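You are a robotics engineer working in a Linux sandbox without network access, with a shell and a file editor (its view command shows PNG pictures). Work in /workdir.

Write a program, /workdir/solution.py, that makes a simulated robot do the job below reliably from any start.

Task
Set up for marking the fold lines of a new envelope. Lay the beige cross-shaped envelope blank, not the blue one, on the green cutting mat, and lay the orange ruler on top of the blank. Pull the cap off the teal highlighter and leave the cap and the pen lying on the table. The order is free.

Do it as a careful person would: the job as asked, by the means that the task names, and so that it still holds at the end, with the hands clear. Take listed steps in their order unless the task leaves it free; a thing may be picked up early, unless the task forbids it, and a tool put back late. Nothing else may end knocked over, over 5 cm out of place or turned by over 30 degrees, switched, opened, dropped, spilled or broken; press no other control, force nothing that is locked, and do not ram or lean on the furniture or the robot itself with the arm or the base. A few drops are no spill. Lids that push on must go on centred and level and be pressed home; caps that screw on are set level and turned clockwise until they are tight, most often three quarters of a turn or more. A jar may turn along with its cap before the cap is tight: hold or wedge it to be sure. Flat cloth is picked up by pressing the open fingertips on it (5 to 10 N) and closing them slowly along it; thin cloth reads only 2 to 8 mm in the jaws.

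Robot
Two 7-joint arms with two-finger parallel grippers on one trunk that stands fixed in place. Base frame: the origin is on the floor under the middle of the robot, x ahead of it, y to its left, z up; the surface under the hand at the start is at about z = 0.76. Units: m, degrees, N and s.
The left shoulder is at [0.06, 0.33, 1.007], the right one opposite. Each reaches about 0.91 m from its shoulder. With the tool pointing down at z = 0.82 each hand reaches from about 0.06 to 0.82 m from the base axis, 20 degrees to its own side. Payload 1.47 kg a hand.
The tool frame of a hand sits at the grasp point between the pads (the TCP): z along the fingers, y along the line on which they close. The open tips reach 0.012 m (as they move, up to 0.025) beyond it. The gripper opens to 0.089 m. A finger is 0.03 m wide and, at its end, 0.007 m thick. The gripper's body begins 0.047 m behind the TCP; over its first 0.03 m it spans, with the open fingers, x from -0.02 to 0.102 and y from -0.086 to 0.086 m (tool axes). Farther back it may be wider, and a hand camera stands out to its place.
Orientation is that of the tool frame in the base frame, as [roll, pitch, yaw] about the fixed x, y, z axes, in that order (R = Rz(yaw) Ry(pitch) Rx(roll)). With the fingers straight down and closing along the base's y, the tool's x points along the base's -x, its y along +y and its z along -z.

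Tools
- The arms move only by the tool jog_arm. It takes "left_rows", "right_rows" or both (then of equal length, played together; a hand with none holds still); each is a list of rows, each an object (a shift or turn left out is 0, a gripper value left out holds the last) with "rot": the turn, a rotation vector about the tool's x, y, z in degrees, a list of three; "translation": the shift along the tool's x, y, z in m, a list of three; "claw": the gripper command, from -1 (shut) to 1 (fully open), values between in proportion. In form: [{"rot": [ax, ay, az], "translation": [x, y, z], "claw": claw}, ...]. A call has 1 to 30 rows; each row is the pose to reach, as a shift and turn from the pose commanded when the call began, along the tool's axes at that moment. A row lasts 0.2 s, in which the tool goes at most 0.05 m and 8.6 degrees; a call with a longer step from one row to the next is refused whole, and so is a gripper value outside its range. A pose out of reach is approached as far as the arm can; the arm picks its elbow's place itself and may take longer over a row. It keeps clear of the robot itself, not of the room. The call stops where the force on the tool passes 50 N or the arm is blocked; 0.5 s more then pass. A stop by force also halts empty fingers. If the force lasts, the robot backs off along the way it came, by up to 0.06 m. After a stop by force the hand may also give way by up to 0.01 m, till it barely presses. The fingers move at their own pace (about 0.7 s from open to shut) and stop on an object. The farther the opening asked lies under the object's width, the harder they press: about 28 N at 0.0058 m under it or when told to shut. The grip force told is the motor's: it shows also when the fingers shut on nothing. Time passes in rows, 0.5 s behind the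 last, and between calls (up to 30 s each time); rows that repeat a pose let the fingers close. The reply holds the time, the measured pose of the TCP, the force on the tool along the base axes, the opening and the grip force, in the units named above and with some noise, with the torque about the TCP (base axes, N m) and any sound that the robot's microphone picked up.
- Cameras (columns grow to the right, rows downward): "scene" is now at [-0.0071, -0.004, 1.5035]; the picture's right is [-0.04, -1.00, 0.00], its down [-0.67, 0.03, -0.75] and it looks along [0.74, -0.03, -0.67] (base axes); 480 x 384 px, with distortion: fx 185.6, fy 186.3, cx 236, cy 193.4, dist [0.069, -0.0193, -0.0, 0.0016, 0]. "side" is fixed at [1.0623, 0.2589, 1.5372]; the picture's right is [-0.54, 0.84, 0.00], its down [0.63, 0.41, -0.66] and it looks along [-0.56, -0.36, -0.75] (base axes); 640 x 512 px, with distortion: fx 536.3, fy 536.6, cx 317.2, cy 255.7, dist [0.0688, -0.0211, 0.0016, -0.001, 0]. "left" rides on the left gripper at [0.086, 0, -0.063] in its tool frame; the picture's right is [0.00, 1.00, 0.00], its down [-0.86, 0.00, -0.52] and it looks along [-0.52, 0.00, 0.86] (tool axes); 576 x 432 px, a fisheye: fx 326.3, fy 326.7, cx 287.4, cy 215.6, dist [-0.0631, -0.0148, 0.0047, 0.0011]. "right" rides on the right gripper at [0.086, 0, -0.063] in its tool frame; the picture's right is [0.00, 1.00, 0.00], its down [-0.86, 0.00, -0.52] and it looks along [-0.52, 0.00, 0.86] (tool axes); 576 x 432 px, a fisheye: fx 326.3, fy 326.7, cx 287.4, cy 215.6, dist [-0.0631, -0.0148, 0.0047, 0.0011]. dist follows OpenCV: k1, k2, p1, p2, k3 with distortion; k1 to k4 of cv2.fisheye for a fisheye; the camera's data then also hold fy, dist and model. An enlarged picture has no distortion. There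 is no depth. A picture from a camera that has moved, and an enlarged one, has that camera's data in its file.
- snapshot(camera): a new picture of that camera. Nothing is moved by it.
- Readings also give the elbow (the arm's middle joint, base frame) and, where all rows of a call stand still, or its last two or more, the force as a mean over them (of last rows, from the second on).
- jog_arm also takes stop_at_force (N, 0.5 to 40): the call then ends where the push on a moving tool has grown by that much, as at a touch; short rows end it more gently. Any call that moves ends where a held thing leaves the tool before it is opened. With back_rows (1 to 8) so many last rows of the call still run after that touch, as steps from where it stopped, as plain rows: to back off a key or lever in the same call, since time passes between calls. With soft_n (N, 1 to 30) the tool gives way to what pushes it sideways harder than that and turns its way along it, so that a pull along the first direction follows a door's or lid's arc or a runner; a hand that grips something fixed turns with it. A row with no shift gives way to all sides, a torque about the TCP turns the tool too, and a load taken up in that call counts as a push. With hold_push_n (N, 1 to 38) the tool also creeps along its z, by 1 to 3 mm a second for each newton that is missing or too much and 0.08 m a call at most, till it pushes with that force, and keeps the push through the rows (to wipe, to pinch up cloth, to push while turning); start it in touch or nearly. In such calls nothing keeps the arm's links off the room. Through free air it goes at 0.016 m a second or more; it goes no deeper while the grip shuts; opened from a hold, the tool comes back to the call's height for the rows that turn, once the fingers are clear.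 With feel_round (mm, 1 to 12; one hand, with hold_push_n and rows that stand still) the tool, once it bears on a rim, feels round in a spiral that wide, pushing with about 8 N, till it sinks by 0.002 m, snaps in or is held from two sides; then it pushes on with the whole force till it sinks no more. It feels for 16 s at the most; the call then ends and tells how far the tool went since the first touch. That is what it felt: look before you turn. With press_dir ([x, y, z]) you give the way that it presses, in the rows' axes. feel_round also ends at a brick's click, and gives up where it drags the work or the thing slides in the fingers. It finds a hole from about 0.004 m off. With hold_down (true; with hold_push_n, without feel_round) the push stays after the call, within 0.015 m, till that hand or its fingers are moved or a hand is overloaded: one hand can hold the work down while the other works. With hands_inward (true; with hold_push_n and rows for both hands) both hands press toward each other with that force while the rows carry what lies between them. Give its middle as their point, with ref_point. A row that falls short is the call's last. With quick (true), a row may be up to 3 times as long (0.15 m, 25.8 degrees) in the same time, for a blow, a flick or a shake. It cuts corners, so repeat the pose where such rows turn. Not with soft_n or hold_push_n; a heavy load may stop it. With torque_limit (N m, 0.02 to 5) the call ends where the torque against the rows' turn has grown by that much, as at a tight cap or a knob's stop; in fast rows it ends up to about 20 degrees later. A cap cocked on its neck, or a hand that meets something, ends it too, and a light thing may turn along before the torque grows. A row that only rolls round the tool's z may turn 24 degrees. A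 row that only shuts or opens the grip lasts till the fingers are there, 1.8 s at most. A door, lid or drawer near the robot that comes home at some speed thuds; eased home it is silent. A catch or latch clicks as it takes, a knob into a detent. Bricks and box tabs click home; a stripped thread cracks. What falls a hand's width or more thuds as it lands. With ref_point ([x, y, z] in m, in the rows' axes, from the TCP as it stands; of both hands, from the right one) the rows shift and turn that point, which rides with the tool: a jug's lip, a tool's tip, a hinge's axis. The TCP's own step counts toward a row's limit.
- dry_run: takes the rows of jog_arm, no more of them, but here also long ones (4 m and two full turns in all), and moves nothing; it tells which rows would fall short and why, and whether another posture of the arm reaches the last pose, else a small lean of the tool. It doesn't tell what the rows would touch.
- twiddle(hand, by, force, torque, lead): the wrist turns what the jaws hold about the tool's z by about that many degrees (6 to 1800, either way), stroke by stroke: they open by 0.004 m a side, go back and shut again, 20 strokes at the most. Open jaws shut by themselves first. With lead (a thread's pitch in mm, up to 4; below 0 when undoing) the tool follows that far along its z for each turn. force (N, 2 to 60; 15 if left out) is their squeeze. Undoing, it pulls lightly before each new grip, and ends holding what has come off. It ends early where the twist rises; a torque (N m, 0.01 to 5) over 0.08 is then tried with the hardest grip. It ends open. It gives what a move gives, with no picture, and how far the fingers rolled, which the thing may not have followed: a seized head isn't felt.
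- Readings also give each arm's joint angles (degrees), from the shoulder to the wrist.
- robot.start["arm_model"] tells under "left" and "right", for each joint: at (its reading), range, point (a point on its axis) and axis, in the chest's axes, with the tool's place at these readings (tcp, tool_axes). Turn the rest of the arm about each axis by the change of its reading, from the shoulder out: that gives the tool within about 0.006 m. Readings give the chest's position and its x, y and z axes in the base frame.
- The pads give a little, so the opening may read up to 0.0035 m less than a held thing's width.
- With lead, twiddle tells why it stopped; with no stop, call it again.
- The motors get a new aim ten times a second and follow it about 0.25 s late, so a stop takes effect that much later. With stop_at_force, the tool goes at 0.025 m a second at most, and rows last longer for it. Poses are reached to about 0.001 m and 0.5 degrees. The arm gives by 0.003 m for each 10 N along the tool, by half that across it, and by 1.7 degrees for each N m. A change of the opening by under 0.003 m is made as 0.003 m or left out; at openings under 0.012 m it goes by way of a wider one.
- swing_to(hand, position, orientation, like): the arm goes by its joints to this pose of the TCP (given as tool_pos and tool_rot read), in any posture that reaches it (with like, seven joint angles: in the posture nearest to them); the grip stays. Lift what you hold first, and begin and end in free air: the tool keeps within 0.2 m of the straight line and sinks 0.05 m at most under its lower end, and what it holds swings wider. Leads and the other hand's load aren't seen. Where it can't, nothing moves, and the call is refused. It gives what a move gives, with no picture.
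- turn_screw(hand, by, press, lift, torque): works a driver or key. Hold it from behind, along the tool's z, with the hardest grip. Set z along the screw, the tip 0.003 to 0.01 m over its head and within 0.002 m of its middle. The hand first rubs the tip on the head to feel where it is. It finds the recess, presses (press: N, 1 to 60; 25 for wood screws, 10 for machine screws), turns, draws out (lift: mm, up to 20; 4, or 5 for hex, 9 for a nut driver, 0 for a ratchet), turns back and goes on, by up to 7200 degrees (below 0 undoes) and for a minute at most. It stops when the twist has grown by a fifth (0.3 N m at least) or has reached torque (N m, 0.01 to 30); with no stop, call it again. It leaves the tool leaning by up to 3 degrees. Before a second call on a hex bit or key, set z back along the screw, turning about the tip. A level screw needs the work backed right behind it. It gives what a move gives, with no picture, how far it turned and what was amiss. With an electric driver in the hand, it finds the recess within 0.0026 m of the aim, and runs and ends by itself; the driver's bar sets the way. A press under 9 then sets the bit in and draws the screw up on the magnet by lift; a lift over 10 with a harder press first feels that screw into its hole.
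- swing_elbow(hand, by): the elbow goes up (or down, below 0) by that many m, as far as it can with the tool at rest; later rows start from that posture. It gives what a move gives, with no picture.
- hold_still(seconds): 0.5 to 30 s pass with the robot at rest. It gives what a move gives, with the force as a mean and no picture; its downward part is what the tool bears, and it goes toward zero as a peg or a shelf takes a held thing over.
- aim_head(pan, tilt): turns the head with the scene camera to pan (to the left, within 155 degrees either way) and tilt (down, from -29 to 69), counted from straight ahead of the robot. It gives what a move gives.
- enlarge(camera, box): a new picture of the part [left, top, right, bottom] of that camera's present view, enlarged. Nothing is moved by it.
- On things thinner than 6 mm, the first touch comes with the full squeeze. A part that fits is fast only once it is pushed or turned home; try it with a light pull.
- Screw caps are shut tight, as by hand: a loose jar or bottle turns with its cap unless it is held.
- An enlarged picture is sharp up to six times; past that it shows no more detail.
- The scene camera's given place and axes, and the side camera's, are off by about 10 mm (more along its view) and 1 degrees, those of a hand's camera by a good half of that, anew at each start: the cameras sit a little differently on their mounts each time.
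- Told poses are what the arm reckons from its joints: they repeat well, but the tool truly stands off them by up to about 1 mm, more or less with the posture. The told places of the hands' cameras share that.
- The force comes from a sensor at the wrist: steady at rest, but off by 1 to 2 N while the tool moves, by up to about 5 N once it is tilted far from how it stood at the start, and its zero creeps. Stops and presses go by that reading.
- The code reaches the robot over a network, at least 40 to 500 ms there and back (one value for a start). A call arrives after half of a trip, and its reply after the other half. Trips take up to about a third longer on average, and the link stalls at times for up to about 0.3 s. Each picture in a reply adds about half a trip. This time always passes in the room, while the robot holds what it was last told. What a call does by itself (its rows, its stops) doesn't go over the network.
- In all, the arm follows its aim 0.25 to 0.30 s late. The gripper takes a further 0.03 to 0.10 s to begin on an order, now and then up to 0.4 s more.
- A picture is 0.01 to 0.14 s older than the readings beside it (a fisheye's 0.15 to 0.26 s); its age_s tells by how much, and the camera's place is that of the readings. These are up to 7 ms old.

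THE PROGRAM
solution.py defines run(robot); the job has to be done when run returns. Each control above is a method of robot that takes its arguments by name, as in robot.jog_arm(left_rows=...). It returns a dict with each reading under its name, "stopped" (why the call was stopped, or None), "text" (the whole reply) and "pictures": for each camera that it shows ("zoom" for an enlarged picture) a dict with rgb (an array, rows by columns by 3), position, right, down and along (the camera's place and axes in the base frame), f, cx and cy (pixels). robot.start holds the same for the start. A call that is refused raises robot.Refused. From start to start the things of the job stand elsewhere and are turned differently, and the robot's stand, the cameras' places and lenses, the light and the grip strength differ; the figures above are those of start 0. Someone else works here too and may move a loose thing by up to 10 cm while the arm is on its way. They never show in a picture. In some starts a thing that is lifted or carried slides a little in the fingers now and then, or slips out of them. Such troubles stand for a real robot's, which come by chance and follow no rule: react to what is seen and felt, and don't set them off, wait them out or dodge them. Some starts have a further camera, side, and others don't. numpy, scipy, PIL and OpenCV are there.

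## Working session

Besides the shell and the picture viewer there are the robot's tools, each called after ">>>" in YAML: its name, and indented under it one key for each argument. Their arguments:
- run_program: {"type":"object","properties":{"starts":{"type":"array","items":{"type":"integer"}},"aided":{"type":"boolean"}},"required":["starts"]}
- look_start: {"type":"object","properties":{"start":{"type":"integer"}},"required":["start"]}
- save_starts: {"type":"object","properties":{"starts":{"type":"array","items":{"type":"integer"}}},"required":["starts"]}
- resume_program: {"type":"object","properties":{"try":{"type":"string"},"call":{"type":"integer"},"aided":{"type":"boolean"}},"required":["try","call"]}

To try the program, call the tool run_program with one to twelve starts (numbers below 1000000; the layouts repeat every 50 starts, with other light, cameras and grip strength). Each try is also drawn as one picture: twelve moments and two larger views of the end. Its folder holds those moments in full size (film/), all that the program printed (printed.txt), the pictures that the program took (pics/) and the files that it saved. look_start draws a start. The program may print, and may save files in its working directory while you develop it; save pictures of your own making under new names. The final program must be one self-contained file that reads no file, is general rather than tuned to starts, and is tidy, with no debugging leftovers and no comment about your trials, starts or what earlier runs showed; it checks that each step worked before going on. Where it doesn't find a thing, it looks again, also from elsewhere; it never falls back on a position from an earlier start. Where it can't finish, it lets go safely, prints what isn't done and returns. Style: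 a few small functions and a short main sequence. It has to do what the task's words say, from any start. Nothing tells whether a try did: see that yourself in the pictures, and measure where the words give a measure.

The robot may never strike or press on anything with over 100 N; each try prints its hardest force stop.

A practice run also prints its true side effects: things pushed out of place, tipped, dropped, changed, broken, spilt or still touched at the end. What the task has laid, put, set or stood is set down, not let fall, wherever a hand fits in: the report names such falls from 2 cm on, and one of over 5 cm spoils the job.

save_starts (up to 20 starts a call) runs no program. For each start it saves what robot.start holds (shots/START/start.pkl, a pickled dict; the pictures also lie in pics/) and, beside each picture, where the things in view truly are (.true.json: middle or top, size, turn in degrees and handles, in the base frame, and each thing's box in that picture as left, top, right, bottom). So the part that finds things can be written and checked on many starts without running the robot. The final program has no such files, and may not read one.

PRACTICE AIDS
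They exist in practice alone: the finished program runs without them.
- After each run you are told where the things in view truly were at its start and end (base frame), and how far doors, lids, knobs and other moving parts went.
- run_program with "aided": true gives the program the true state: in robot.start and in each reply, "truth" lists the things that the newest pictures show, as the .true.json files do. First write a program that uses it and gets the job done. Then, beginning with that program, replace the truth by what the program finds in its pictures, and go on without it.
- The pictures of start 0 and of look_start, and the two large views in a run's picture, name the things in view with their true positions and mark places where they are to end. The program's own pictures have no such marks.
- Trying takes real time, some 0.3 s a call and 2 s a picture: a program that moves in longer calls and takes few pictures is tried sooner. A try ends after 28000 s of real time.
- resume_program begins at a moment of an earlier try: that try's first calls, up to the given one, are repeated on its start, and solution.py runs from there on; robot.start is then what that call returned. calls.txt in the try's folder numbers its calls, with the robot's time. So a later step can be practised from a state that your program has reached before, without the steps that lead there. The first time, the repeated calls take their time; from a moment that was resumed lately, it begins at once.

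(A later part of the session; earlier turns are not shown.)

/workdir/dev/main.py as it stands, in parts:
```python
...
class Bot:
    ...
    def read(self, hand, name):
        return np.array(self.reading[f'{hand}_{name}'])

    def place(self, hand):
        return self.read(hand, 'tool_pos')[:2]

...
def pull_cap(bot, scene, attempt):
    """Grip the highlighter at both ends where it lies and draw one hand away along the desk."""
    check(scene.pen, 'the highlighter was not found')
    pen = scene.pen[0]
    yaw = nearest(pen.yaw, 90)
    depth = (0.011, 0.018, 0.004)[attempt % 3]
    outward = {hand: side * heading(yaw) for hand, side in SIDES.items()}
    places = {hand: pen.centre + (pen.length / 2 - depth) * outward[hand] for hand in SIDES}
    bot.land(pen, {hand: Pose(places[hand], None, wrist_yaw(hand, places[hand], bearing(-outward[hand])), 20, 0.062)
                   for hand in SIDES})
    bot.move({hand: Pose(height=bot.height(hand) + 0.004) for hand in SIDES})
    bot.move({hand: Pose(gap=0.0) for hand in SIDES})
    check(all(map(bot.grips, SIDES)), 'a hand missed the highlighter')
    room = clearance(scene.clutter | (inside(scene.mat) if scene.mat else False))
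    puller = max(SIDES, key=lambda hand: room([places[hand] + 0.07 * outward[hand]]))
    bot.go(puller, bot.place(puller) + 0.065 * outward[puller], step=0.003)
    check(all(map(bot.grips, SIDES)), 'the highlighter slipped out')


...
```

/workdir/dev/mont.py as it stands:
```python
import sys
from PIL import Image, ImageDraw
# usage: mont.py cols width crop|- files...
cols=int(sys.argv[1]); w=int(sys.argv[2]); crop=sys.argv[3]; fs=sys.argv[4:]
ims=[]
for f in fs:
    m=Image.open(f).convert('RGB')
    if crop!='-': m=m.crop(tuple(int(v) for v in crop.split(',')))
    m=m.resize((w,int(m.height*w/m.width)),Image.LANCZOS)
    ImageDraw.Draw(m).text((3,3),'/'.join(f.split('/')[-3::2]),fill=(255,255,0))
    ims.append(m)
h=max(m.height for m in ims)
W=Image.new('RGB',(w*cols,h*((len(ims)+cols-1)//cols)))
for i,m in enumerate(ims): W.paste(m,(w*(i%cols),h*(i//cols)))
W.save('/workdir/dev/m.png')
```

View /workdir/dev/m2.png

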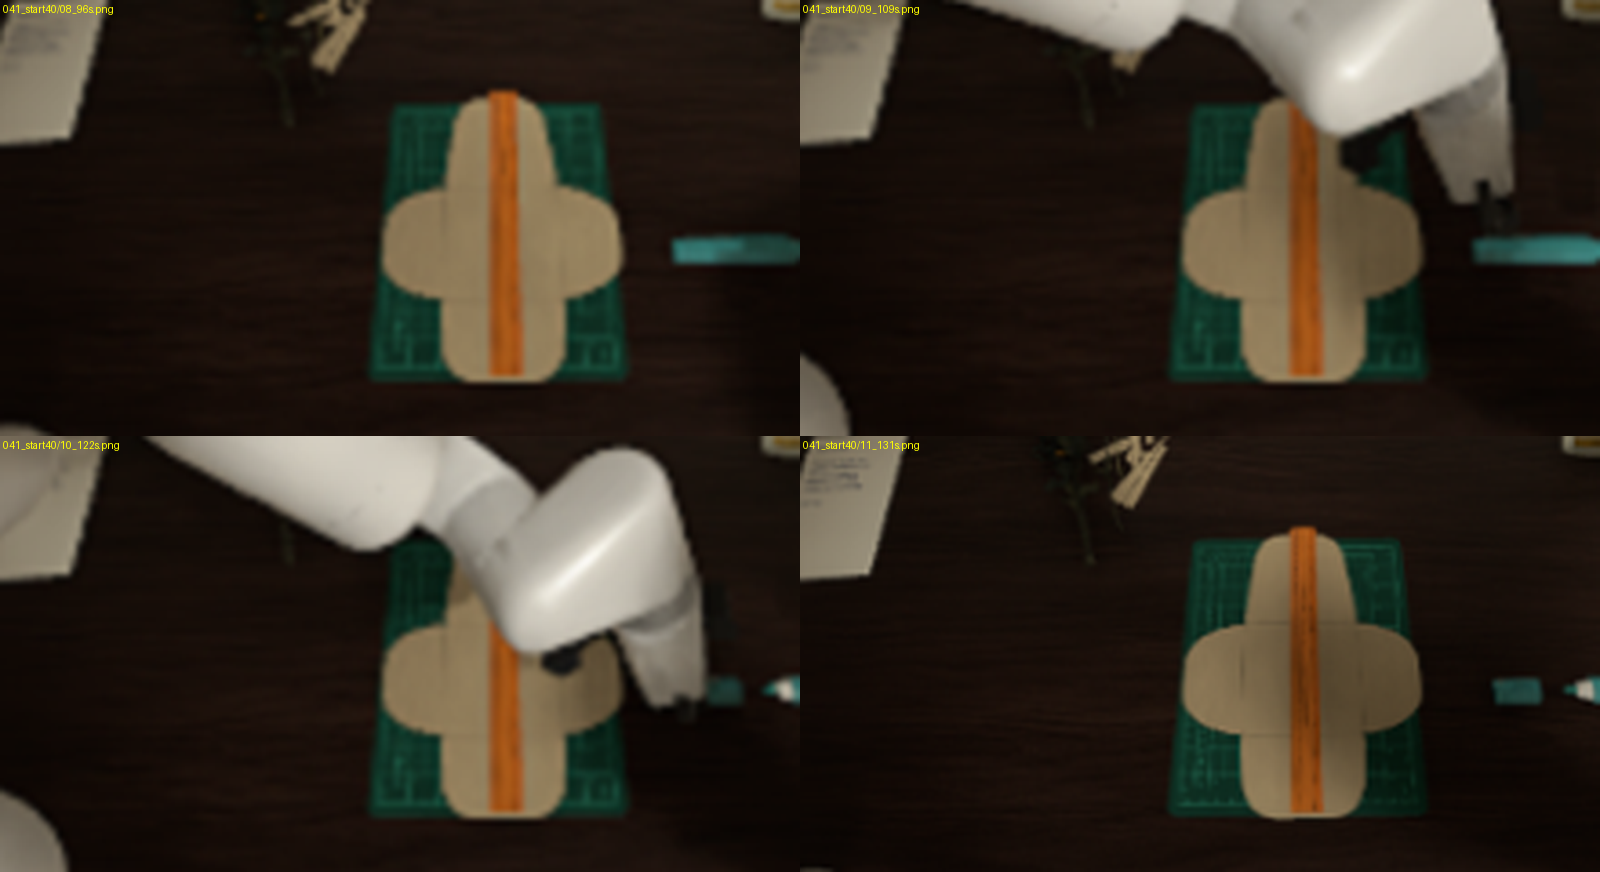

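```bash
cd /workdir; python - <<'E'
s=open('dev/main.py').read()
s=s.replace("room([places[hand] + 0.07 * outward[hand]]))","room([places[hand] + 0.08 * outward[hand]]))")
s=s.replace("bot.place(puller) + 0.065 * outward[puller], step=0.003)","bot.place(puller) + 0.08 * outward[puller], step=0.003)")
open('dev/main.py','w').write(s)
E
diff dev/main.py dev/main_v5.py; cp dev/main.py solution.py
```

```text
601,602c601,602
<     puller = max(SIDES, key=lambda hand: room([places[hand] + 0.08 * outward[hand]]))
<     bot.go(puller, bot.place(puller) + 0.08 * outward[puller], step=0.003)
---
>     puller = max(SIDES, key=lambda hand: room([places[hand] + 0.07 * outward[hand]]))
>     bot.go(puller, bot.place(puller) + 0.065 * outward[puller], step=0.003)
```

>>> run_program:
  starts: [201,202,203,204,205,206,207,208,209,210]

```text
start 201: the program ran to its end; ended at 166 s after 82 calls; force stops 0; side effects: none; picture: runs/042_start201/film.png
truly, at the start (base frame, m): envelope blank middle [0.454, 0.317, 0.761], its own corners [[0.325, 0.388, 0.76], [0.307, 0.304, 0.76], [0.592, 0.25, 0.765], [0.607, 0.322, 0.765]], 100% lying open; green mat top [0.45, 0.051, 0.762], turned 0.0 degrees; ruler middle [0.769, 0.025, 0.761], turned 110.0 degrees; highlighter middle [0.42, -0.18, 0.768], turned -89.0 degrees; highlighter cap middle [0.419, -0.133, 0.769], turned 91.0 degrees; cutting mat middle [0.45, 0.05, 0.761], turned 0.0 degrees; glue nozzle middle [0.733, -0.29, 0.935], turned to 0.0 degrees (shut 0.0, open 180.0); right table drawer middle [0.437, -0.32, 0.664], slid to 0.0 (shut 0.0, open 0.31); long thin paper wedge middle [0.697, 0.219, 0.76], its own corners [[0.653, 0.242, 0.76], [0.649, 0.229, 0.76], [0.744, 0.201, 0.76],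 [0.743, 0.205, 0.76]], 100% lying open; finished envelope middle [0.617, -0.391, 0.761], its own corners [[0.505, -0.356, 0.76], [0.511, -0.442, 0.76], [0.594, -0.43, 0.761], [0.589, -0.356, 0.761]], 52% lying open; long wide paper wedge middle [0.71, 0.226, 0.76], its own corners [[0.666, 0.258, 0.761], [0.653, 0.244, 0.76], [0.76, 0.201, 0.761], [0.666, 0.258, 0.761]], 100% lying open; glue bottle middle [0.733, -0.29, 0.842], turned -90.0 degrees; paper scrap middle [0.729, 0.242, 0.76], its own corners [[0.722, 0.246, 0.76], [0.714, 0.237, 0.76], [0.74, 0.243, 0.76], [0.74, 0.243, 0.76]], 100% lying open; paper strip middle [0.731, 0.234, 0.76], its own corners [[0.703, 0.234, 0.76], [0.703, 0.234, 0.76], [0.754, 0.234, 0.76], [0.738, 0.241, 0.76]], 100% lying open; paper strip middle [0.736, 0.266, 0.76], its own corners [[0.716, 0.283, 0.76], [0.743, 0.242, 0.76], [0.758, 0.251, 0.76], [0.727, 0.289, 0.76]], 100% lying open; short paper wedge middle [0.772, 0.235, 0.76], its own corners [[0.754, 0.248, 0.76], [0.742, 0.237, 0.761], [0.796, 0.227, 0.761], [0.754, 0.248, 0.76]], 100% lying open
truly, at the end (base frame, m): envelope blank middle [0.447, 0.047, 0.763], its own corners [[0.305, 0.089, 0.763], [0.305, 0.003, 0.763], [0.596, 0.011, 0.763], [0.595, 0.085, 0.763]], 100% lying open; green mat top [0.45, 0.05, 0.762], turned 0.0 degrees; ruler middle [0.451, 0.046, 0.764], turned 180.0 degrees; highlighter middle [0.422, -0.259, 0.768], turned -88.0 degrees; left table drawer middle [0.437, 0.42, 0.664], slid to 0.0 (shut 0.0, open 0.31); invitation card middle [0.62, -0.54, 0.76], its own corners [[0.573, -0.486, 0.76], [0.563, -0.583, 0.76], [0.666, -0.594, 0.76], [0.677, -0.497, 0.76]], 100% lying open; finished envelope middle [0.617, -0.391, 0.761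], its own corners [[0.505, -0.356, 0.76], [0.511, -0.442, 0.76], [0.594, -0.43, 0.761], [0.589, -0.356, 0.761]], 52% lying open; right table drawer middle [0.437, -0.32, 0.664], slid to 0.0 (shut 0.0, open 0.31); letter middle [0.66, 0.55, 0.76], its own corners [[0.551, 0.593, 0.76], [0.56, 0.488, 0.76], [0.769, 0.507, 0.76], [0.76, 0.611, 0.76]], 100% lying open; blank paper label middle [0.63, -0.65, 0.76], its own corners [[0.597, -0.662, 0.76], [0.656, -0.673, 0.76], [0.662, -0.638, 0.76], [0.603, -0.628, 0.76]], 100% lying open; glue nozzle middle [0.733, -0.29, 0.935], turned to 0.0 degrees (shut 0.0, open 180.0); highlighter cap middle [0.419, -0.132, 0.769], turned 92.0 degrees
truly, parts that move: glue nozzle turns from 0 (shut) to 180 (open) degrees: 0 at the start, 0 to 0 on the way, 0 at the end; right table drawer slides from 0 (shut) to 310 (open) mm: 0 at the start, 0 to 0 on the way, 0 at the end; left table drawer slides from 0 (shut) to 310 (open) mm: 0 at the start, 0 to 0 on the way, 0 at the end
All done.

start 202: the program ran to its end; ended at 130 s after 81 calls; force stops 0; side effects: none; picture: runs/042_start202/film.png
truly, at the start (base frame, m): envelope blank middle [0.454, 0.367, 0.761], its own corners [[0.325, 0.438, 0.76], [0.307, 0.354, 0.76], [0.592, 0.3, 0.765], [0.607, 0.372, 0.765]], 100% lying open; green mat top [0.45, 0.101, 0.762], turned 0.0 degrees; ruler middle [0.794, -0.036, 0.761], turned 10.0 degrees; highlighter middle [0.42, -0.13, 0.768], turned -89.0 degrees; long thin paper wedge middle [0.697, 0.269, 0.76], its own corners [[0.653, 0.292, 0.76], [0.649, 0.279, 0.76], [0.744, 0.251, 0.76], [0.743, 0.255, 0.76]], 100% lying open; long wide paper wedge middle [0.71, 0.276, 0.76], its own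 corners [[0.666, 0.308, 0.761], [0.653, 0.294, 0.76], [0.76, 0.251, 0.761], [0.666, 0.308, 0.761]], 100% lying open; paper strip middle [0.731, 0.284, 0.76], its own corners [[0.703, 0.284, 0.76], [0.703, 0.284, 0.76], [0.754, 0.284, 0.76], [0.738, 0.291, 0.76]], 100% lying open; paper scrap middle [0.729, 0.292, 0.76], its own corners [[0.722, 0.296, 0.76], [0.714, 0.287, 0.76], [0.74, 0.293, 0.76], [0.74, 0.293, 0.76]], 100% lying open; paper scrap middle [0.758, 0.272, 0.76], its own corners [[0.747, 0.274, 0.76], [0.753, 0.266, 0.76], [0.753, 0.266, 0.76], [0.766, 0.274, 0.76]], 100% lying open; paper strip middle [0.736, 0.316, 0.76], its own corners [[0.716, 0.333, 0.76], [0.743, 0.292, 0.76], [0.758, 0.301, 0.76], [0.727, 0.339, 0.76]], 100% lying open; short paper wedge middle [0.772, 0.285, 0.76], its own corners [[0.754, 0.298, 0.76], [0.742, 0.287, 0.761], [0.796, 0.277, 0.761], [0.754, 0.298, 0.76]], 100% lying open; paper strip middle [0.779, 0.255, 0.76], its own corners [[0.762, 0.26, 0.76], [0.76, 0.251, 0.76], [0.796, 0.252, 0.76], [0.796, 0.257, 0.76]], 100% lying open; highlighter cap middle [0.419, -0.083, 0.769], turned 91.0 degrees; cutting mat middle [0.45, 0.1, 0.761], turned 0.0 degrees; chrysanthemum spray middle [0.716, 0.376, 0.782], turned -90.0 degrees; chrysanthemum spray middle [0.737, 0.347, 0.78], turned -90.0 degrees
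truly, at the end (base frame, m): envelope blank middle [0.444, 0.094, 0.763], its own corners [[0.302, 0.136, 0.763], [0.302, 0.05, 0.763], [0.593, 0.058, 0.763], [0.592, 0.132, 0.763]], 100% lying open; green mat top [0.45, 0.1, 0.762], turned 0.0 degrees; ruler middle [0.452, 0.094, 0.764], turned 0.0 degrees; highlighter middle [0.42, -0.21, 0.768], turned -90.0 degrees; left table drawer middle [0.437, 0.47, 0.664], slid to 0.0 (shut 0.0, open 0.31); invitation card middle [0.62, -0.49, 0.76], its own corners [[0.573, -0.436, 0.76], [0.563, -0.533, 0.76], [0.666, -0.544, 0.76], [0.677, -0.447, 0.76]], 100% lying open; finished envelope middle [0.617, -0.341, 0.761], its own corners [[0.505, -0.306, 0.76], [0.511, -0.392, 0.76], [0.594, -0.38, 0.761], [0.589, -0.306, 0.761]], 52% lying open; blank paper label middle [0.63, -0.6, 0.76], its own corners [[0.597, -0.612, 0.76], [0.656, -0.623, 0.76], [0.662, -0.588, 0.76], [0.603, -0.578, 0.76]], 100% lying open; letter middle [0.66, 0.6, 0.76], its own corners [[0.551, 0.643, 0.76], [0.56, 0.538, 0.76], [0.769, 0.557, 0.76], [0.76, 0.661, 0.76]], 100% lying open; right table drawer middle [0.437, -0.27, 0.664], slid to 0.0 (shut 0.0, open 0.31); glue nozzle middle [0.733, -0.24, 0.935], turned to 0.0 degrees (shut 0.0, open 180.0)
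truly, parts that move: right table drawer slides from 0 (shut) to 310 (open) mm: 0 at the start, 0 to 0 on the way, 0 at the end; glue nozzle turns from 0 (shut) to 180 (open) degrees: 0 at the start, 0 to 0 on the way, 0 at the end; left table drawer slides from 0 (shut) to 310 (open) mm: 0 at the start, 0 to 0 on the way, 0 at the end; ink pad lid turns from 0 (shut) to 125 (open) degrees: -0 at the start, -0 to -0 on the way, -0 at the end
All done.

start 203: the program ran to its end; ended at 170 s after 95 calls; force stops 0; side effects: none; picture: runs/042_start203/film.png
truly, at the start (base frame, m): envelope blank middle [0.454, 0.267, 0.761], its own corners [[0.325, 0.338, 0.76], [0.307, 0.254, 0.76], [0.592, 0.2, 0.765], [0.607, 0.272, 0.765]], 100% lying open; green mat top [0.45, 0.001, 0.762], turned 0.0 degrees; ruler middle [0.693, -0.062, 0.761], turned -68.0 degrees; highlighter middle [0.42, -0.23, 0.768], turned -89.0 degrees; glue nozzle middle [0.733, -0.34, 0.935], turned to 0.0 degrees (shut 0.0, open 180.0); glue bottle middle [0.733, -0.34, 0.842], turned -90.0 degrees; cutting mat middle [0.45, 0.0, 0.761], turned 0.0 degrees; finished envelope middle [0.617, -0.441, 0.761], its own corners [[0.505, -0.406, 0.76], [0.511, -0.492, 0.76], [0.594, -0.48, 0.761], [0.589, -0.406, 0.761]], 52% lying open; highlighter cap middle [0.419, -0.183, 0.769], turned 91.0 degrees; bone folder middle [0.825, -0.375, 0.763], turned -8.0 degrees; long thin paper wedge middle [0.697, 0.169, 0.76], its own corners [[0.653, 0.192, 0.76], [0.649, 0.179, 0.76], [0.744, 0.151, 0.76], [0.743, 0.155, 0.76]], 100% lying open; pencil middle [0.84, -0.432, 0.764], turned -4.0 degrees; long wide paper wedge middle [0.71, 0.176, 0.76], its own corners [[0.666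, 0.208, 0.761], [0.653, 0.194, 0.76], [0.76, 0.151, 0.761], [0.666, 0.208, 0.761]], 100% lying open; right table drawer middle [0.437, -0.37, 0.664], slid to 0.0 (shut 0.0, open 0.31); invitation card middle [0.62, -0.59, 0.76], its own corners [[0.573, -0.536, 0.76], [0.563, -0.633, 0.76], [0.666, -0.644, 0.76], [0.677, -0.547, 0.76]], 100% lying open; paper scrap middle [0.729, 0.192, 0.76], its own corners [[0.722, 0.196, 0.76], [0.714, 0.187, 0.76], [0.74, 0.193, 0.76], [0.74, 0.193, 0.76]], 100% lying open
truly, at the end (base frame, m): envelope blank middle [0.446, 0.0, 0.763], its own corners [[0.304, 0.044, 0.763], [0.304, -0.043, 0.763], [0.594, -0.038, 0.763], [0.595, 0.036, 0.763]], 100% lying open; green mat top [0.45, 0.001, 0.762], turned 0.0 degrees; ruler middle [0.457, 0.012, 0.764], turned 2.0 degrees; highlighter middle [0.417, -0.31, 0.768], turned -90.0 degrees; finished envelope middle [0.617, -0.441, 0.761], its own corners [[0.505, -0.406, 0.76], [0.511, -0.492, 0.76], [0.594, -0.48, 0.761], [0.589, -0.406, 0.761]], 52% lying open; left table drawer middle [0.437, 0.37, 0.664], slid to 0.0 (shut 0.0, open 0.31); right table drawer middle [0.437, -0.37, 0.664], slid to 0.0 (shut 0.0, open 0.31); invitation card middle [0.62, -0.59, 0.76], its own corners [[0.573, -0.536, 0.76], [0.563, -0.633, 0.76], [0.666, -0.644, 0.76], [0.677, -0.547, 0.76]], 100% lying open; letter middle [0.66, 0.5, 0.76], its own corners [[0.551, 0.543, 0.76], [0.56, 0.438, 0.76], [0.769, 0.457, 0.76], [0.76, 0.561, 0.76]], 100% lying open; highlighter cap middle [0.415, -0.184, 0.769], turned 91.0 degrees; glue nozzle middle [0.733, -0.34, 0.935], turned to 0.0 degrees (shut 0.0, open 180.0); blank paper label middle [0.63, -0.7, 0.76], its own corners [[0.597, -0.712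, 0.76], [0.656, -0.723, 0.76], [0.662, -0.688, 0.76], [0.603, -0.678, 0.76]], 100% lying open; glue bottle middle [0.733, -0.34, 0.842], turned -90.0 degrees
truly, parts that move: glue nozzle turns from 0 (shut) to 180 (open) degrees: 0 at the start, 0 to 0 on the way, 0 at the end; right table drawer slides from 0 (shut) to 310 (open) mm: 0 at the start, 0 to 0 on the way, 0 at the end; left table drawer slides from 0 (shut) to 310 (open) mm: 0 at the start, 0 to 0 on the way, 0 at the end
All done.

start 204: the program ran to its end; ended at 139 s after 81 calls; force stops 0; side effects: none; picture: runs/042_start204/film.png
truly, at the start (base frame, m): envelope blank middle [0.504, 0.317, 0.761], its own corners [[0.374, 0.388, 0.76], [0.357, 0.304, 0.76], [0.642, 0.25, 0.765], [0.657, 0.322, 0.765]], 100% lying open; green mat top [0.5, 0.051, 0.763], turned 0.0 degrees; ruler middle [0.751, -0.064, 0.761], turned 127.0 degrees; highlighter middle [0.47, -0.18, 0.768], turned -89.0 degrees; glue nozzle middle [0.783, -0.29, 0.935], turned to 0.0 degrees (shut 0.0, open 180.0); finished envelope middle [0.668, -0.391, 0.761], its own corners [[0.555, -0.356, 0.76], [0.561, -0.442, 0.76], [0.645, -0.43, 0.761], [0.639, -0.356, 0.761]], 52% lying open; glue bottle middle [0.783, -0.29, 0.842], turned -90.0 degrees; cutting mat middle [0.5, 0.05, 0.762], turned 0.0 degrees; highlighter cap middle [0.469, -0.133, 0.769], turned 91.0 degrees; right table drawer middle [0.487, -0.32, 0.664], slid to 0.0 (shut 0.0, open 0.31); invitation card middle [0.67, -0.54, 0.76], its own corners [[0.623, -0.486, 0.76], [0.613, -0.583, 0.76], [0.717, -0.594, 0.76], [0.727, -0.497, 0.76]], 100% lying open; bone folder middle [0.875, -0.325, 0.763], turned -8.0 degrees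; long thin paper wedge middle [0.747, 0.219, 0.76], its own corners [[0.703, 0.242, 0.76], [0.699, 0.229, 0.76], [0.794, 0.201, 0.76], [0.793, 0.205, 0.76]], 100% lying open; long wide paper wedge middle [0.76, 0.226, 0.76], its own corners [[0.716, 0.258, 0.761], [0.703, 0.244, 0.76], [0.81, 0.201, 0.761], [0.716, 0.258, 0.761]], 100% lying open; pencil middle [0.89, -0.382, 0.764], turned -4.0 degrees; left table drawer middle [0.487, 0.42, 0.664], slid to 0.0 (shut 0.0, open 0.31)
truly, at the end (base frame, m): envelope blank middle [0.494, 0.048, 0.763], its own corners [[0.353, 0.095, 0.763], [0.351, 0.009, 0.763], [0.642, 0.008, 0.763], [0.644, 0.081, 0.763]], 100% lying open; green mat top [0.5, 0.05, 0.762], turned 0.0 degrees; ruler middle [0.499, 0.043, 0.764], turned 180.0 degrees; highlighter middle [0.475, -0.26, 0.768], turned -89.0 degrees; left table drawer middle [0.487, 0.42, 0.664], slid to 0.0 (shut 0.0, open 0.31); right table drawer middle [0.487, -0.32, 0.664], slid to 0.0 (shut 0.0, open 0.31); invitation card middle [0.67, -0.54, 0.76], its own corners [[0.623, -0.486, 0.76], [0.613, -0.583, 0.76], [0.717, -0.594, 0.76], [0.727, -0.497, 0.76]], 100% lying open; finished envelope middle [0.668, -0.391, 0.761], its own corners [[0.555, -0.356, 0.76], [0.561, -0.442, 0.76], [0.645, -0.43, 0.761], [0.639, -0.356, 0.761]], 52% lying open; letter middle [0.71, 0.55, 0.76], its own corners [[0.601, 0.593, 0.76], [0.61, 0.489, 0.76], [0.819, 0.507, 0.76], [0.81, 0.611, 0.76]], 100% lying open; blank paper label middle [0.68, -0.65, 0.76], its own corners [[0.647, -0.662, 0.76], [0.707, -0.672, 0.76], [0.713, -0.638, 0.76], [0.653, -0.628, 0.76]], 100% lying open; highlighter cap middle [0.472, -0.133, 0.769], turned 91.0 degrees
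truly, parts that move: glue nozzle turns from 0 (shut) to 180 (open) degrees: 0 at the start, 0 to 0 on the way, 0 at the end; right table drawer slides from 0 (shut) to 310 (open) mm: 0 at the start, 0 to 0 on the way, 0 at the end; left table drawer slides from 0 (shut) to 310 (open) mm: 0 at the start, 0 to 0 on the way, 0 at the end
All done.

start 205: the program ran to its end; ended at 153 s after 92 calls; force stops 0; side effects: none; picture: runs/042_start205/film.png
truly, at the start (base frame, m): envelope blank middle [0.454, 0.317, 0.761], its own corners [[0.325, 0.388, 0.76], [0.307, 0.304, 0.76], [0.592, 0.25, 0.765], [0.607, 0.322, 0.765]], 100% lying open; green mat top [0.45, 0.051, 0.762], turned 0.0 degrees; ruler middle [0.797, 0.004, 0.761], turned -87.0 degrees; highlighter middle [0.42, -0.18, 0.768], turned -89.0 degrees; highlighter cap middle [0.419, -0.133, 0.769], turned 91.0 degrees; cutting mat middle [0.45, 0.05, 0.761], turned 0.0 degrees; glue nozzle middle [0.733, -0.29, 0.935], turned to 0.0 degrees (shut 0.0, open 180.0); right table drawer middle [0.437, -0.32, 0.664], slid to 0.0 (shut 0.0, open 0.31); finished envelope middle [0.617, -0.391, 0.761], its own corners [[0.505, -0.356, 0.76], [0.511, -0.442, 0.76], [0.594, -0.43, 0.761], [0.589, -0.356, 0.761]], 52% lying open; long thin paper wedge middle [0.697, 0.219, 0.76], its own corners [[0.653, 0.242, 0.76], [0.649, 0.229, 0.76], [0.744, 0.201, 0.76], [0.743, 0.205, 0.76]], 100% lying open; glue bottle middle [0.733, -0.29, 0.842], turned -90.0 degrees; long wide paper wedge middle [0.71, 0.226, 0.76], its own corners [[0.666, 0.258, 0.761], [0.653, 0.244, 0.76], [0.76, 0.201, 0.761], [0.666, 0.258, 0.761]], 100% lying open; paper scrap middle [0.731, 0.222, 0.76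], its own corners [[0.725, 0.226, 0.76], [0.725, 0.226, 0.76], [0.733, 0.217, 0.76], [0.733, 0.228, 0.76]], 100% lying open; paper scrap middle [0.729, 0.242, 0.76], its own corners [[0.722, 0.246, 0.76], [0.714, 0.237, 0.76], [0.74, 0.243, 0.76], [0.74, 0.243, 0.76]], 100% lying open; paper strip middle [0.731, 0.234, 0.76], its own corners [[0.703, 0.234, 0.76], [0.703, 0.234, 0.76], [0.754, 0.234, 0.76], [0.738, 0.241, 0.76]], 100% lying open; paper strip middle [0.736, 0.266, 0.76], its own corners [[0.716, 0.283, 0.76], [0.743, 0.242, 0.76], [0.758, 0.251, 0.76], [0.727, 0.289, 0.76]], 100% lying open
truly, at the end (base frame, m): envelope blank middle [0.445, 0.044, 0.763], its own corners [[0.303, 0.086, 0.763], [0.304, 0.0, 0.763], [0.594, 0.009, 0.763], [0.594, 0.083, 0.763]], 100% lying open; green mat top [0.45, 0.05, 0.762], turned 0.0 degrees; ruler middle [0.449, 0.045, 0.764], turned -179.0 degrees; highlighter middle [0.421, -0.26, 0.768], turned -89.0 degrees; left table drawer middle [0.437, 0.42, 0.664], slid to 0.0 (shut 0.0, open 0.31); invitation card middle [0.62, -0.54, 0.76], its own corners [[0.573, -0.486, 0.76], [0.563, -0.583, 0.76], [0.666, -0.594, 0.76], [0.677, -0.497, 0.76]], 100% lying open; finished envelope middle [0.617, -0.391, 0.761], its own corners [[0.505, -0.356, 0.76], [0.511, -0.442, 0.76], [0.594, -0.43, 0.761], [0.589, -0.356, 0.761]], 52% lying open; right table drawer middle [0.437, -0.32, 0.664], slid to 0.0 (shut 0.0, open 0.31); letter middle [0.66, 0.55, 0.76], its own corners [[0.551, 0.593, 0.76], [0.56, 0.488, 0.76], [0.769, 0.507, 0.76], [0.76, 0.611, 0.76]], 100% lying open; blank paper label middle [0.63, -0.65, 0.76], its own corners [[0.597, -0.662, 0.76], [0.656, -0.673, 0.76], [0.662, -0.638, 0.76], [0.603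, -0.628, 0.76]], 100% lying open; glue nozzle middle [0.733, -0.29, 0.935], turned to 0.0 degrees (shut 0.0, open 180.0); highlighter cap middle [0.419, -0.133, 0.769], turned 91.0 degrees
truly, parts that move: glue nozzle turns from 0 (shut) to 180 (open) degrees: 0 at the start, 0 to 0 on the way, 0 at the end; right table drawer slides from 0 (shut) to 310 (open) mm: 0 at the start, 0 to 0 on the way, 0 at the end; left table drawer slides from 0 (shut) to 310 (open) mm: 0 at the start, 0 to 0 on the way, 0 at the end; ink pad lid turns from 0 (shut) to 125 (open) degrees: -0 at the start, -0 to -0 on the way, -0 at the end
All done.

start 206: the program ran to its end; ended at 179 s after 91 calls; force stops 0; side effects: none; picture: runs/042_start206/film.png
truly, at the start (base frame, m): envelope blank middle [0.504, 0.317, 0.761], its own corners [[0.375, 0.388, 0.76], [0.357, 0.304, 0.76], [0.642, 0.25, 0.765], [0.657, 0.322, 0.765]], 100% lying open; green mat top [0.5, 0.05, 0.762], turned 0.0 degrees; ruler middle [0.836, -0.153, 0.761], turned -5.0 degrees; highlighter middle [0.47, -0.18, 0.768], turned -89.0 degrees; cutting mat middle [0.5, 0.05, 0.761], turned 0.0 degrees; highlighter cap middle [0.469, -0.133, 0.769], turned 91.0 degrees; long thin paper wedge middle [0.747, 0.219, 0.76], its own corners [[0.703, 0.242, 0.76], [0.699, 0.229, 0.76], [0.794, 0.201, 0.76], [0.793, 0.205, 0.76]], 100% lying open; long wide paper wedge middle [0.76, 0.226, 0.76], its own corners [[0.716, 0.258, 0.761], [0.703, 0.244, 0.76], [0.81, 0.201, 0.761], [0.716, 0.258, 0.761]], 100% lying open; glue nozzle middle [0.783, -0.29, 0.935], turned to 0.0 degrees (shut 0.0, open 180.0); right table drawer middle [0.487, -0.32, 0.664], slid to 0.0 (shut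 0.0, open 0.31); finished envelope middle [0.667, -0.391, 0.761], its own corners [[0.555, -0.356, 0.76], [0.561, -0.442, 0.76], [0.644, -0.43, 0.761], [0.639, -0.356, 0.761]], 52% lying open; paper strip middle [0.781, 0.234, 0.76], its own corners [[0.753, 0.234, 0.76], [0.753, 0.234, 0.76], [0.804, 0.234, 0.76], [0.788, 0.241, 0.76]], 100% lying open
truly, at the end (base frame, m): envelope blank middle [0.498, 0.044, 0.763], its own corners [[0.356, 0.086, 0.763], [0.356, 0.0, 0.763], [0.647, 0.008, 0.763], [0.646, 0.081, 0.763]], 100% lying open; green mat top [0.5, 0.05, 0.762], turned 0.0 degrees; ruler middle [0.498, 0.05, 0.764], turned 1.0 degrees; highlighter middle [0.471, -0.26, 0.768], turned -89.0 degrees; left table drawer middle [0.487, 0.42, 0.664], slid to 0.0 (shut 0.0, open 0.31); right table drawer middle [0.487, -0.32, 0.664], slid to 0.0 (shut 0.0, open 0.31); invitation card middle [0.67, -0.54, 0.76], its own corners [[0.623, -0.486, 0.76], [0.613, -0.583, 0.76], [0.716, -0.594, 0.76], [0.727, -0.497, 0.76]], 100% lying open; finished envelope middle [0.667, -0.391, 0.761], its own corners [[0.555, -0.356, 0.76], [0.561, -0.442, 0.76], [0.644, -0.43, 0.761], [0.639, -0.356, 0.761]], 52% lying open; letter middle [0.71, 0.55, 0.76], its own corners [[0.601, 0.593, 0.76], [0.61, 0.488, 0.76], [0.819, 0.507, 0.76], [0.81, 0.611, 0.76]], 100% lying open; blank paper label middle [0.68, -0.65, 0.76], its own corners [[0.647, -0.662, 0.76], [0.706, -0.673, 0.76], [0.712, -0.638, 0.76], [0.653, -0.628, 0.76]], 100% lying open; highlighter cap middle [0.47, -0.134, 0.769], turned 91.0 degrees
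truly, parts that move: glue nozzle turns from 0 (shut) to 180 (open) degrees: 0 at the start, 0 to 0 on the way, 0 at the end; right table drawer slides from 0 (shut) to 310 (open) mm: 0 at the start, 0 to 0 on the way, 0 at the end; left table drawer slides from 0 (shut) to 310 (open) mm: 0 at the start, 0 to 0 on the way, 0 at the end; ink pad lid turns from 0 (shut) to 125 (open) degrees: -0 at the start, -0 to -0 on the way, -0 at the end
Setback while laying the ruler on the blank: the ruler has moved
All done.

start 207: the program ran to its end; ended at 136 s after 82 calls; force stops 0; side effects: none; picture: runs/042_start207/film.png
truly, at the start (base frame, m): envelope blank middle [0.454, 0.367, 0.761], its own corners [[0.325, 0.438, 0.76], [0.307, 0.354, 0.76], [0.592, 0.3, 0.765], [0.607, 0.372, 0.765]], 100% lying open; green mat top [0.45, 0.101, 0.762], turned 0.0 degrees; ruler middle [0.688, -0.131, 0.761], turned 174.0 degrees; highlighter middle [0.42, -0.13, 0.768], turned -89.0 degrees; highlighter cap middle [0.419, -0.083, 0.769], turned 91.0 degrees; cutting mat middle [0.45, 0.1, 0.761], turned 0.0 degrees; glue nozzle middle [0.733, -0.24, 0.935], turned to 0.0 degrees (shut 0.0, open 180.0); finished envelope middle [0.617, -0.341, 0.761], its own corners [[0.505, -0.306, 0.76], [0.511, -0.392, 0.76], [0.594, -0.38, 0.761], [0.589, -0.306, 0.761]], 52% lying open; right table drawer middle [0.437, -0.27, 0.664], slid to 0.0 (shut 0.0, open 0.31); glue bottle middle [0.733, -0.24, 0.842], turned -90.0 degrees; long thin paper wedge middle [0.697, 0.269, 0.76], its own corners [[0.653, 0.292, 0.76], [0.649, 0.279, 0.76], [0.744, 0.251, 0.76], [0.743, 0.255, 0.76]], 100% lying open; long wide paper wedge middle [0.71, 0.276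, 0.76], its own corners [[0.666, 0.308, 0.761], [0.653, 0.294, 0.76], [0.76, 0.251, 0.761], [0.666, 0.308, 0.761]], 100% lying open; paper strip middle [0.731, 0.284, 0.76], its own corners [[0.703, 0.284, 0.76], [0.703, 0.284, 0.76], [0.754, 0.284, 0.76], [0.738, 0.291, 0.76]], 100% lying open; paper strip middle [0.736, 0.316, 0.76], its own corners [[0.716, 0.333, 0.76], [0.743, 0.292, 0.76], [0.758, 0.301, 0.76], [0.727, 0.339, 0.76]], 100% lying open
truly, at the end (base frame, m): envelope blank middle [0.444, 0.098, 0.763], its own corners [[0.302, 0.142, 0.763], [0.302, 0.055, 0.763], [0.593, 0.062, 0.763], [0.593, 0.135, 0.763]], 100% lying open; green mat top [0.45, 0.101, 0.762], turned 0.0 degrees; ruler middle [0.456, 0.098, 0.764], turned -179.0 degrees; highlighter middle [0.42, -0.21, 0.768], turned -91.0 degrees; left table drawer middle [0.437, 0.47, 0.664], slid to 0.0 (shut 0.0, open 0.31); invitation card middle [0.62, -0.49, 0.76], its own corners [[0.573, -0.436, 0.76], [0.563, -0.533, 0.76], [0.666, -0.544, 0.76], [0.677, -0.447, 0.76]], 100% lying open; finished envelope middle [0.617, -0.341, 0.761], its own corners [[0.505, -0.306, 0.76], [0.511, -0.392, 0.76], [0.594, -0.38, 0.761], [0.589, -0.306, 0.761]], 52% lying open; blank paper label middle [0.63, -0.6, 0.76], its own corners [[0.597, -0.612, 0.76], [0.656, -0.623, 0.76], [0.662, -0.588, 0.76], [0.603, -0.578, 0.76]], 100% lying open; letter middle [0.66, 0.6, 0.76], its own corners [[0.551, 0.643, 0.76], [0.56, 0.538, 0.76], [0.769, 0.557, 0.76], [0.76, 0.661, 0.76]], 100% lying open; right table drawer middle [0.437, -0.27, 0.664], slid to 0.0 (shut 0.0, open 0.31); glue nozzle middle [0.733, -0.24, 0.935], turned to 0.0 degrees (shut 0.0, open 180.0)
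truly, parts that move: glue nozzle turns from 0 (shut) to 180 (open) degrees: 0 at the start, 0 to 0 on the way, 0 at the end; right table drawer slides from 0 (shut) to 310 (open) mm: 0 at the start, 0 to 0 on the way, 0 at the end; left table drawer slides from 0 (shut) to 310 (open) mm: 0 at the start, 0 to 0 on the way, 0 at the end
All done.

start 208: the program ran to its end; ended at 126 s after 79 calls; force stops 0; side effects: none; picture: runs/042_start208/film.png
truly, at the start (base frame, m): envelope blank middle [0.404, 0.267, 0.761], its own corners [[0.275, 0.338, 0.76], [0.257, 0.254, 0.76], [0.542, 0.2, 0.765], [0.557, 0.272, 0.765]], 100% lying open; green mat top [0.4, 0.001, 0.762], turned 0.0 degrees; ruler middle [0.645, -0.133, 0.761], turned 39.0 degrees; highlighter middle [0.37, -0.23, 0.768], turned -89.0 degrees; glue nozzle middle [0.683, -0.34, 0.935], turned to 0.0 degrees (shut 0.0, open 180.0); long thin paper wedge middle [0.647, 0.169, 0.76], its own corners [[0.603, 0.192, 0.76], [0.599, 0.179, 0.76], [0.694, 0.151, 0.76], [0.693, 0.155, 0.76]], 100% lying open; long wide paper wedge middle [0.66, 0.176, 0.76], its own corners [[0.616, 0.208, 0.761], [0.603, 0.194, 0.76], [0.71, 0.151, 0.761], [0.616, 0.208, 0.761]], 100% lying open; paper strip middle [0.681, 0.184, 0.76], its own corners [[0.653, 0.184, 0.76], [0.653, 0.184, 0.76], [0.704, 0.184, 0.76], [0.688, 0.191, 0.76]], 100% lying open; paper scrap middle [0.679, 0.192, 0.76], its own corners [[0.672, 0.196, 0.76], [0.664, 0.187, 0.76], [0.69, 0.193, 0.76], [0.69, 0.193, 0.76]], 100% lying open; cutting mat middle [0.4, 0.0, 0.761], turned 0.0 degrees; highlighter cap middle [0.369, -0.183, 0.769], turned 91.0 degrees; paper scrap middle [0.708, 0.172, 0.76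], its own corners [[0.697, 0.174, 0.76], [0.703, 0.166, 0.76], [0.703, 0.166, 0.76], [0.716, 0.174, 0.76]], 100% lying open; paper strip middle [0.686, 0.216, 0.76], its own corners [[0.666, 0.233, 0.76], [0.693, 0.192, 0.76], [0.708, 0.201, 0.76], [0.677, 0.239, 0.76]], 100% lying open; paper strip middle [0.729, 0.155, 0.76], its own corners [[0.712, 0.16, 0.76], [0.71, 0.151, 0.76], [0.746, 0.152, 0.76], [0.746, 0.157, 0.76]], 100% lying open; short paper wedge middle [0.722, 0.185, 0.76], its own corners [[0.704, 0.198, 0.76], [0.692, 0.187, 0.761], [0.746, 0.177, 0.761], [0.704, 0.198, 0.76]], 100% lying open; glue bottle middle [0.683, -0.34, 0.842], turned -90.0 degrees
truly, at the end (base frame, m): envelope blank middle [0.394, 0.002, 0.763], its own corners [[0.251, 0.041, 0.763], [0.253, -0.046, 0.763], [0.543, -0.031, 0.763], [0.541, 0.043, 0.763]], 100% lying open; green mat top [0.4, 0.001, 0.762], turned 0.0 degrees; ruler middle [0.413, -0.002, 0.764], turned 1.0 degrees; highlighter middle [0.364, -0.309, 0.768], turned -91.0 degrees; finished envelope middle [0.567, -0.441, 0.761], its own corners [[0.455, -0.406, 0.76], [0.461, -0.492, 0.76], [0.544, -0.48, 0.761], [0.539, -0.406, 0.761]], 52% lying open; invitation card middle [0.57, -0.59, 0.76], its own corners [[0.523, -0.536, 0.76], [0.513, -0.633, 0.76], [0.616, -0.644, 0.76], [0.627, -0.547, 0.76]], 100% lying open; letter middle [0.61, 0.5, 0.76], its own corners [[0.501, 0.543, 0.76], [0.51, 0.438, 0.76], [0.719, 0.457, 0.76], [0.71, 0.561, 0.76]], 100% lying open; glue nozzle middle [0.683, -0.34, 0.935], turned to 0.0 degrees (shut 0.0, open 180.0); right table drawer middle [0.387, -0.37, 0.664], slid to 0.0 (shut 0.0, open 0.31); left table drawer middle [0.387, 0.37, 0.664], slid to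 0.0 (shut 0.0, open 0.31); highlighter cap middle [0.367, -0.183, 0.769], turned 89.0 degrees; blank paper label middle [0.58, -0.7, 0.76], its own corners [[0.547, -0.712, 0.76], [0.606, -0.723, 0.76], [0.612, -0.688, 0.76], [0.553, -0.678, 0.76]], 100% lying open; glue bottle middle [0.683, -0.34, 0.842], turned -90.0 degrees
truly, parts that move: glue nozzle turns from 0 (shut) to 180 (open) degrees: 0 at the start, 0 to 0 on the way, 0 at the end; left table drawer slides from 0 (shut) to 310 (open) mm: 0 at the start, 0 to 0 on the way, 0 at the end; right table drawer slides from 0 (shut) to 310 (open) mm: 0 at the start, 0 to 0 on the way, 0 at the end
All done.

start 209: the program ran to its end; ended at 127 s after 80 calls; force stops 0; side effects: none; picture: runs/042_start209/film.png
truly, at the start (base frame, m): envelope blank middle [0.504, 0.367, 0.761], its own corners [[0.375, 0.438, 0.76], [0.357, 0.354, 0.76], [0.642, 0.3, 0.765], [0.657, 0.372, 0.765]], 100% lying open; green mat top [0.5, 0.1, 0.762], turned 0.0 degrees; ruler middle [0.694, -0.073, 0.761], turned 174.0 degrees; highlighter middle [0.47, -0.13, 0.768], turned -89.0 degrees; highlighter cap middle [0.469, -0.083, 0.769], turned 91.0 degrees; cutting mat middle [0.5, 0.1, 0.761], turned 0.0 degrees; right table drawer middle [0.487, -0.27, 0.664], slid to 0.0 (shut 0.0, open 0.31); glue nozzle middle [0.783, -0.24, 0.935], turned to 0.0 degrees (shut 0.0, open 180.0); finished envelope middle [0.667, -0.341, 0.761], its own corners [[0.555, -0.306, 0.76], [0.561, -0.392, 0.76], [0.644, -0.38, 0.761], [0.639, -0.306, 0.761]], 52% lying open; glue bottle middle [0.783, -0.24, 0.842], turned -90.0 degrees; long thin paper wedge middle [0.747, 0.269, 0.76], its own corners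 [[0.703, 0.292, 0.76], [0.699, 0.279, 0.76], [0.794, 0.251, 0.76], [0.793, 0.255, 0.76]], 100% lying open; long wide paper wedge middle [0.76, 0.276, 0.76], its own corners [[0.716, 0.308, 0.761], [0.703, 0.294, 0.76], [0.81, 0.251, 0.761], [0.716, 0.308, 0.761]], 100% lying open
truly, at the end (base frame, m): envelope blank middle [0.495, 0.097, 0.763], its own corners [[0.354, 0.144, 0.763], [0.352, 0.057, 0.763], [0.643, 0.057, 0.763], [0.644, 0.131, 0.763]], 100% lying open; green mat top [0.5, 0.1, 0.762], turned 0.0 degrees; ruler middle [0.502, 0.095, 0.764], turned 180.0 degrees; highlighter middle [0.476, -0.21, 0.768], turned -88.0 degrees; left table drawer middle [0.487, 0.47, 0.664], slid to 0.0 (shut 0.0, open 0.31); invitation card middle [0.67, -0.49, 0.76], its own corners [[0.623, -0.436, 0.76], [0.613, -0.533, 0.76], [0.716, -0.544, 0.76], [0.727, -0.447, 0.76]], 100% lying open; finished envelope middle [0.667, -0.341, 0.761], its own corners [[0.555, -0.306, 0.76], [0.561, -0.392, 0.76], [0.644, -0.38, 0.761], [0.639, -0.306, 0.761]], 52% lying open; blank paper label middle [0.68, -0.6, 0.76], its own corners [[0.647, -0.612, 0.76], [0.706, -0.623, 0.76], [0.712, -0.588, 0.76], [0.653, -0.578, 0.76]], 100% lying open; right table drawer middle [0.487, -0.27, 0.664], slid to 0.0 (shut 0.0, open 0.31); letter middle [0.71, 0.6, 0.76], its own corners [[0.601, 0.643, 0.76], [0.61, 0.538, 0.76], [0.819, 0.557, 0.76], [0.81, 0.661, 0.76]], 100% lying open
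truly, parts that move: right table drawer slides from 0 (shut) to 310 (open) mm: 0 at the start, 0 to 0 on the way, 0 at the end; glue nozzle turns from 0 (shut) to 180 (open) degrees: 0 at the start, 0 to 0 on the way, 0 at the end; left table drawer slides from 0 (shut) to 310 (open) mm: 0 at the start, 0 to 0 on the way, 0 at the end
All done.

start 210: the program ran to its end; ended at 139 s after 81 calls; force stops 0; side effects: none; picture: runs/042_start210/film.png
truly, at the start (base frame, m): envelope blank middle [0.404, 0.267, 0.761], its own corners [[0.275, 0.338, 0.76], [0.257, 0.254, 0.76], [0.542, 0.2, 0.765], [0.557, 0.272, 0.765]], 100% lying open; green mat top [0.4, 0.001, 0.762], turned 0.0 degrees; ruler middle [0.612, -0.077, 0.761], turned -107.0 degrees; highlighter middle [0.37, -0.23, 0.768], turned -89.0 degrees; glue nozzle middle [0.683, -0.34, 0.935], turned to 0.0 degrees (shut 0.0, open 180.0); highlighter cap middle [0.369, -0.183, 0.769], turned 91.0 degrees; glue bottle middle [0.683, -0.34, 0.842], turned -90.0 degrees; finished envelope middle [0.567, -0.441, 0.761], its own corners [[0.455, -0.406, 0.76], [0.461, -0.492, 0.76], [0.544, -0.48, 0.761], [0.539, -0.406, 0.761]], 52% lying open; cutting mat middle [0.4, 0.0, 0.761], turned 0.0 degrees; long thin paper wedge middle [0.647, 0.169, 0.76], its own corners [[0.603, 0.192, 0.76], [0.599, 0.179, 0.76], [0.694, 0.151, 0.76], [0.693, 0.155, 0.76]], 100% lying open; right table drawer middle [0.387, -0.37, 0.664], slid to 0.0 (shut 0.0, open 0.31); long wide paper wedge middle [0.66, 0.176, 0.76], its own corners [[0.616, 0.208, 0.761], [0.603, 0.194, 0.76], [0.71, 0.151, 0.761], [0.616, 0.208, 0.761]], 100% lying open; paper strip middle [0.681, 0.184, 0.76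], its own corners [[0.653, 0.184, 0.76], [0.653, 0.184, 0.76], [0.704, 0.184, 0.76], [0.688, 0.191, 0.76]], 100% lying open; paper strip middle [0.686, 0.216, 0.76], its own corners [[0.666, 0.233, 0.76], [0.693, 0.192, 0.76], [0.708, 0.201, 0.76], [0.677, 0.239, 0.76]], 100% lying open; short paper wedge middle [0.722, 0.185, 0.76], its own corners [[0.704, 0.198, 0.76], [0.692, 0.187, 0.761], [0.746, 0.177, 0.761], [0.704, 0.198, 0.76]], 100% lying open; bone folder middle [0.775, -0.375, 0.763], turned -8.0 degrees
truly, at the end (base frame, m): envelope blank middle [0.396, -0.002, 0.763], its own corners [[0.254, 0.042, 0.763], [0.254, -0.045, 0.763], [0.545, -0.039, 0.763], [0.545, 0.035, 0.763]], 100% lying open; green mat top [0.4, 0.001, 0.762], turned 0.0 degrees; ruler middle [0.405, -0.002, 0.764], turned -178.0 degrees; highlighter middle [0.37, -0.31, 0.768], turned -90.0 degrees; finished envelope middle [0.567, -0.441, 0.761], its own corners [[0.455, -0.406, 0.76], [0.461, -0.492, 0.76], [0.544, -0.48, 0.761], [0.539, -0.406, 0.761]], 52% lying open; invitation card middle [0.57, -0.59, 0.76], its own corners [[0.523, -0.536, 0.76], [0.513, -0.633, 0.76], [0.616, -0.644, 0.76], [0.627, -0.547, 0.76]], 100% lying open; letter middle [0.61, 0.5, 0.76], its own corners [[0.501, 0.543, 0.76], [0.51, 0.438, 0.76], [0.719, 0.457, 0.76], [0.71, 0.561, 0.76]], 100% lying open; glue nozzle middle [0.683, -0.34, 0.935], turned to 0.0 degrees (shut 0.0, open 180.0); right table drawer middle [0.387, -0.37, 0.664], slid to 0.0 (shut 0.0, open 0.31); left table drawer middle [0.387, 0.37, 0.664], slid to 0.0 (shut 0.0, open 0.31); highlighter cap middle [0.368, -0.184, 0.769], turned 91.0 degrees; blank paper label middle [0.58, -0.7, 0.76], its own corners [[0.547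, -0.712, 0.76], [0.606, -0.723, 0.76], [0.612, -0.688, 0.76], [0.553, -0.678, 0.76]], 100% lying open; glue bottle middle [0.683, -0.34, 0.842], turned -90.0 degrees
truly, parts that move: glue nozzle turns from 0 (shut) to 180 (open) degrees: 0 at the start, 0 to 0 on the way, 0 at the end; right table drawer slides from 0 (shut) to 310 (open) mm: 0 at the start, 0 to 0 on the way, 0 at the end; left table drawer slides from 0 (shut) to 310 (open) mm: 0 at the start, 0 to 0 on the way, 0 at the end
All done.
```

```bash
cd /workdir; cat > dev/ends.sh <<'E'
#!/bin/bash
fs=""; for d in runs/$1_start*; do fs="$fs $(ls $d/pics/*_zoom.png | tail -1)"; done; python dev/mont.py 4 360 90,50,440,350 $fs
E
chmod +x dev/ends.sh; dev/ends.sh 042
```

```text
(no output)
```

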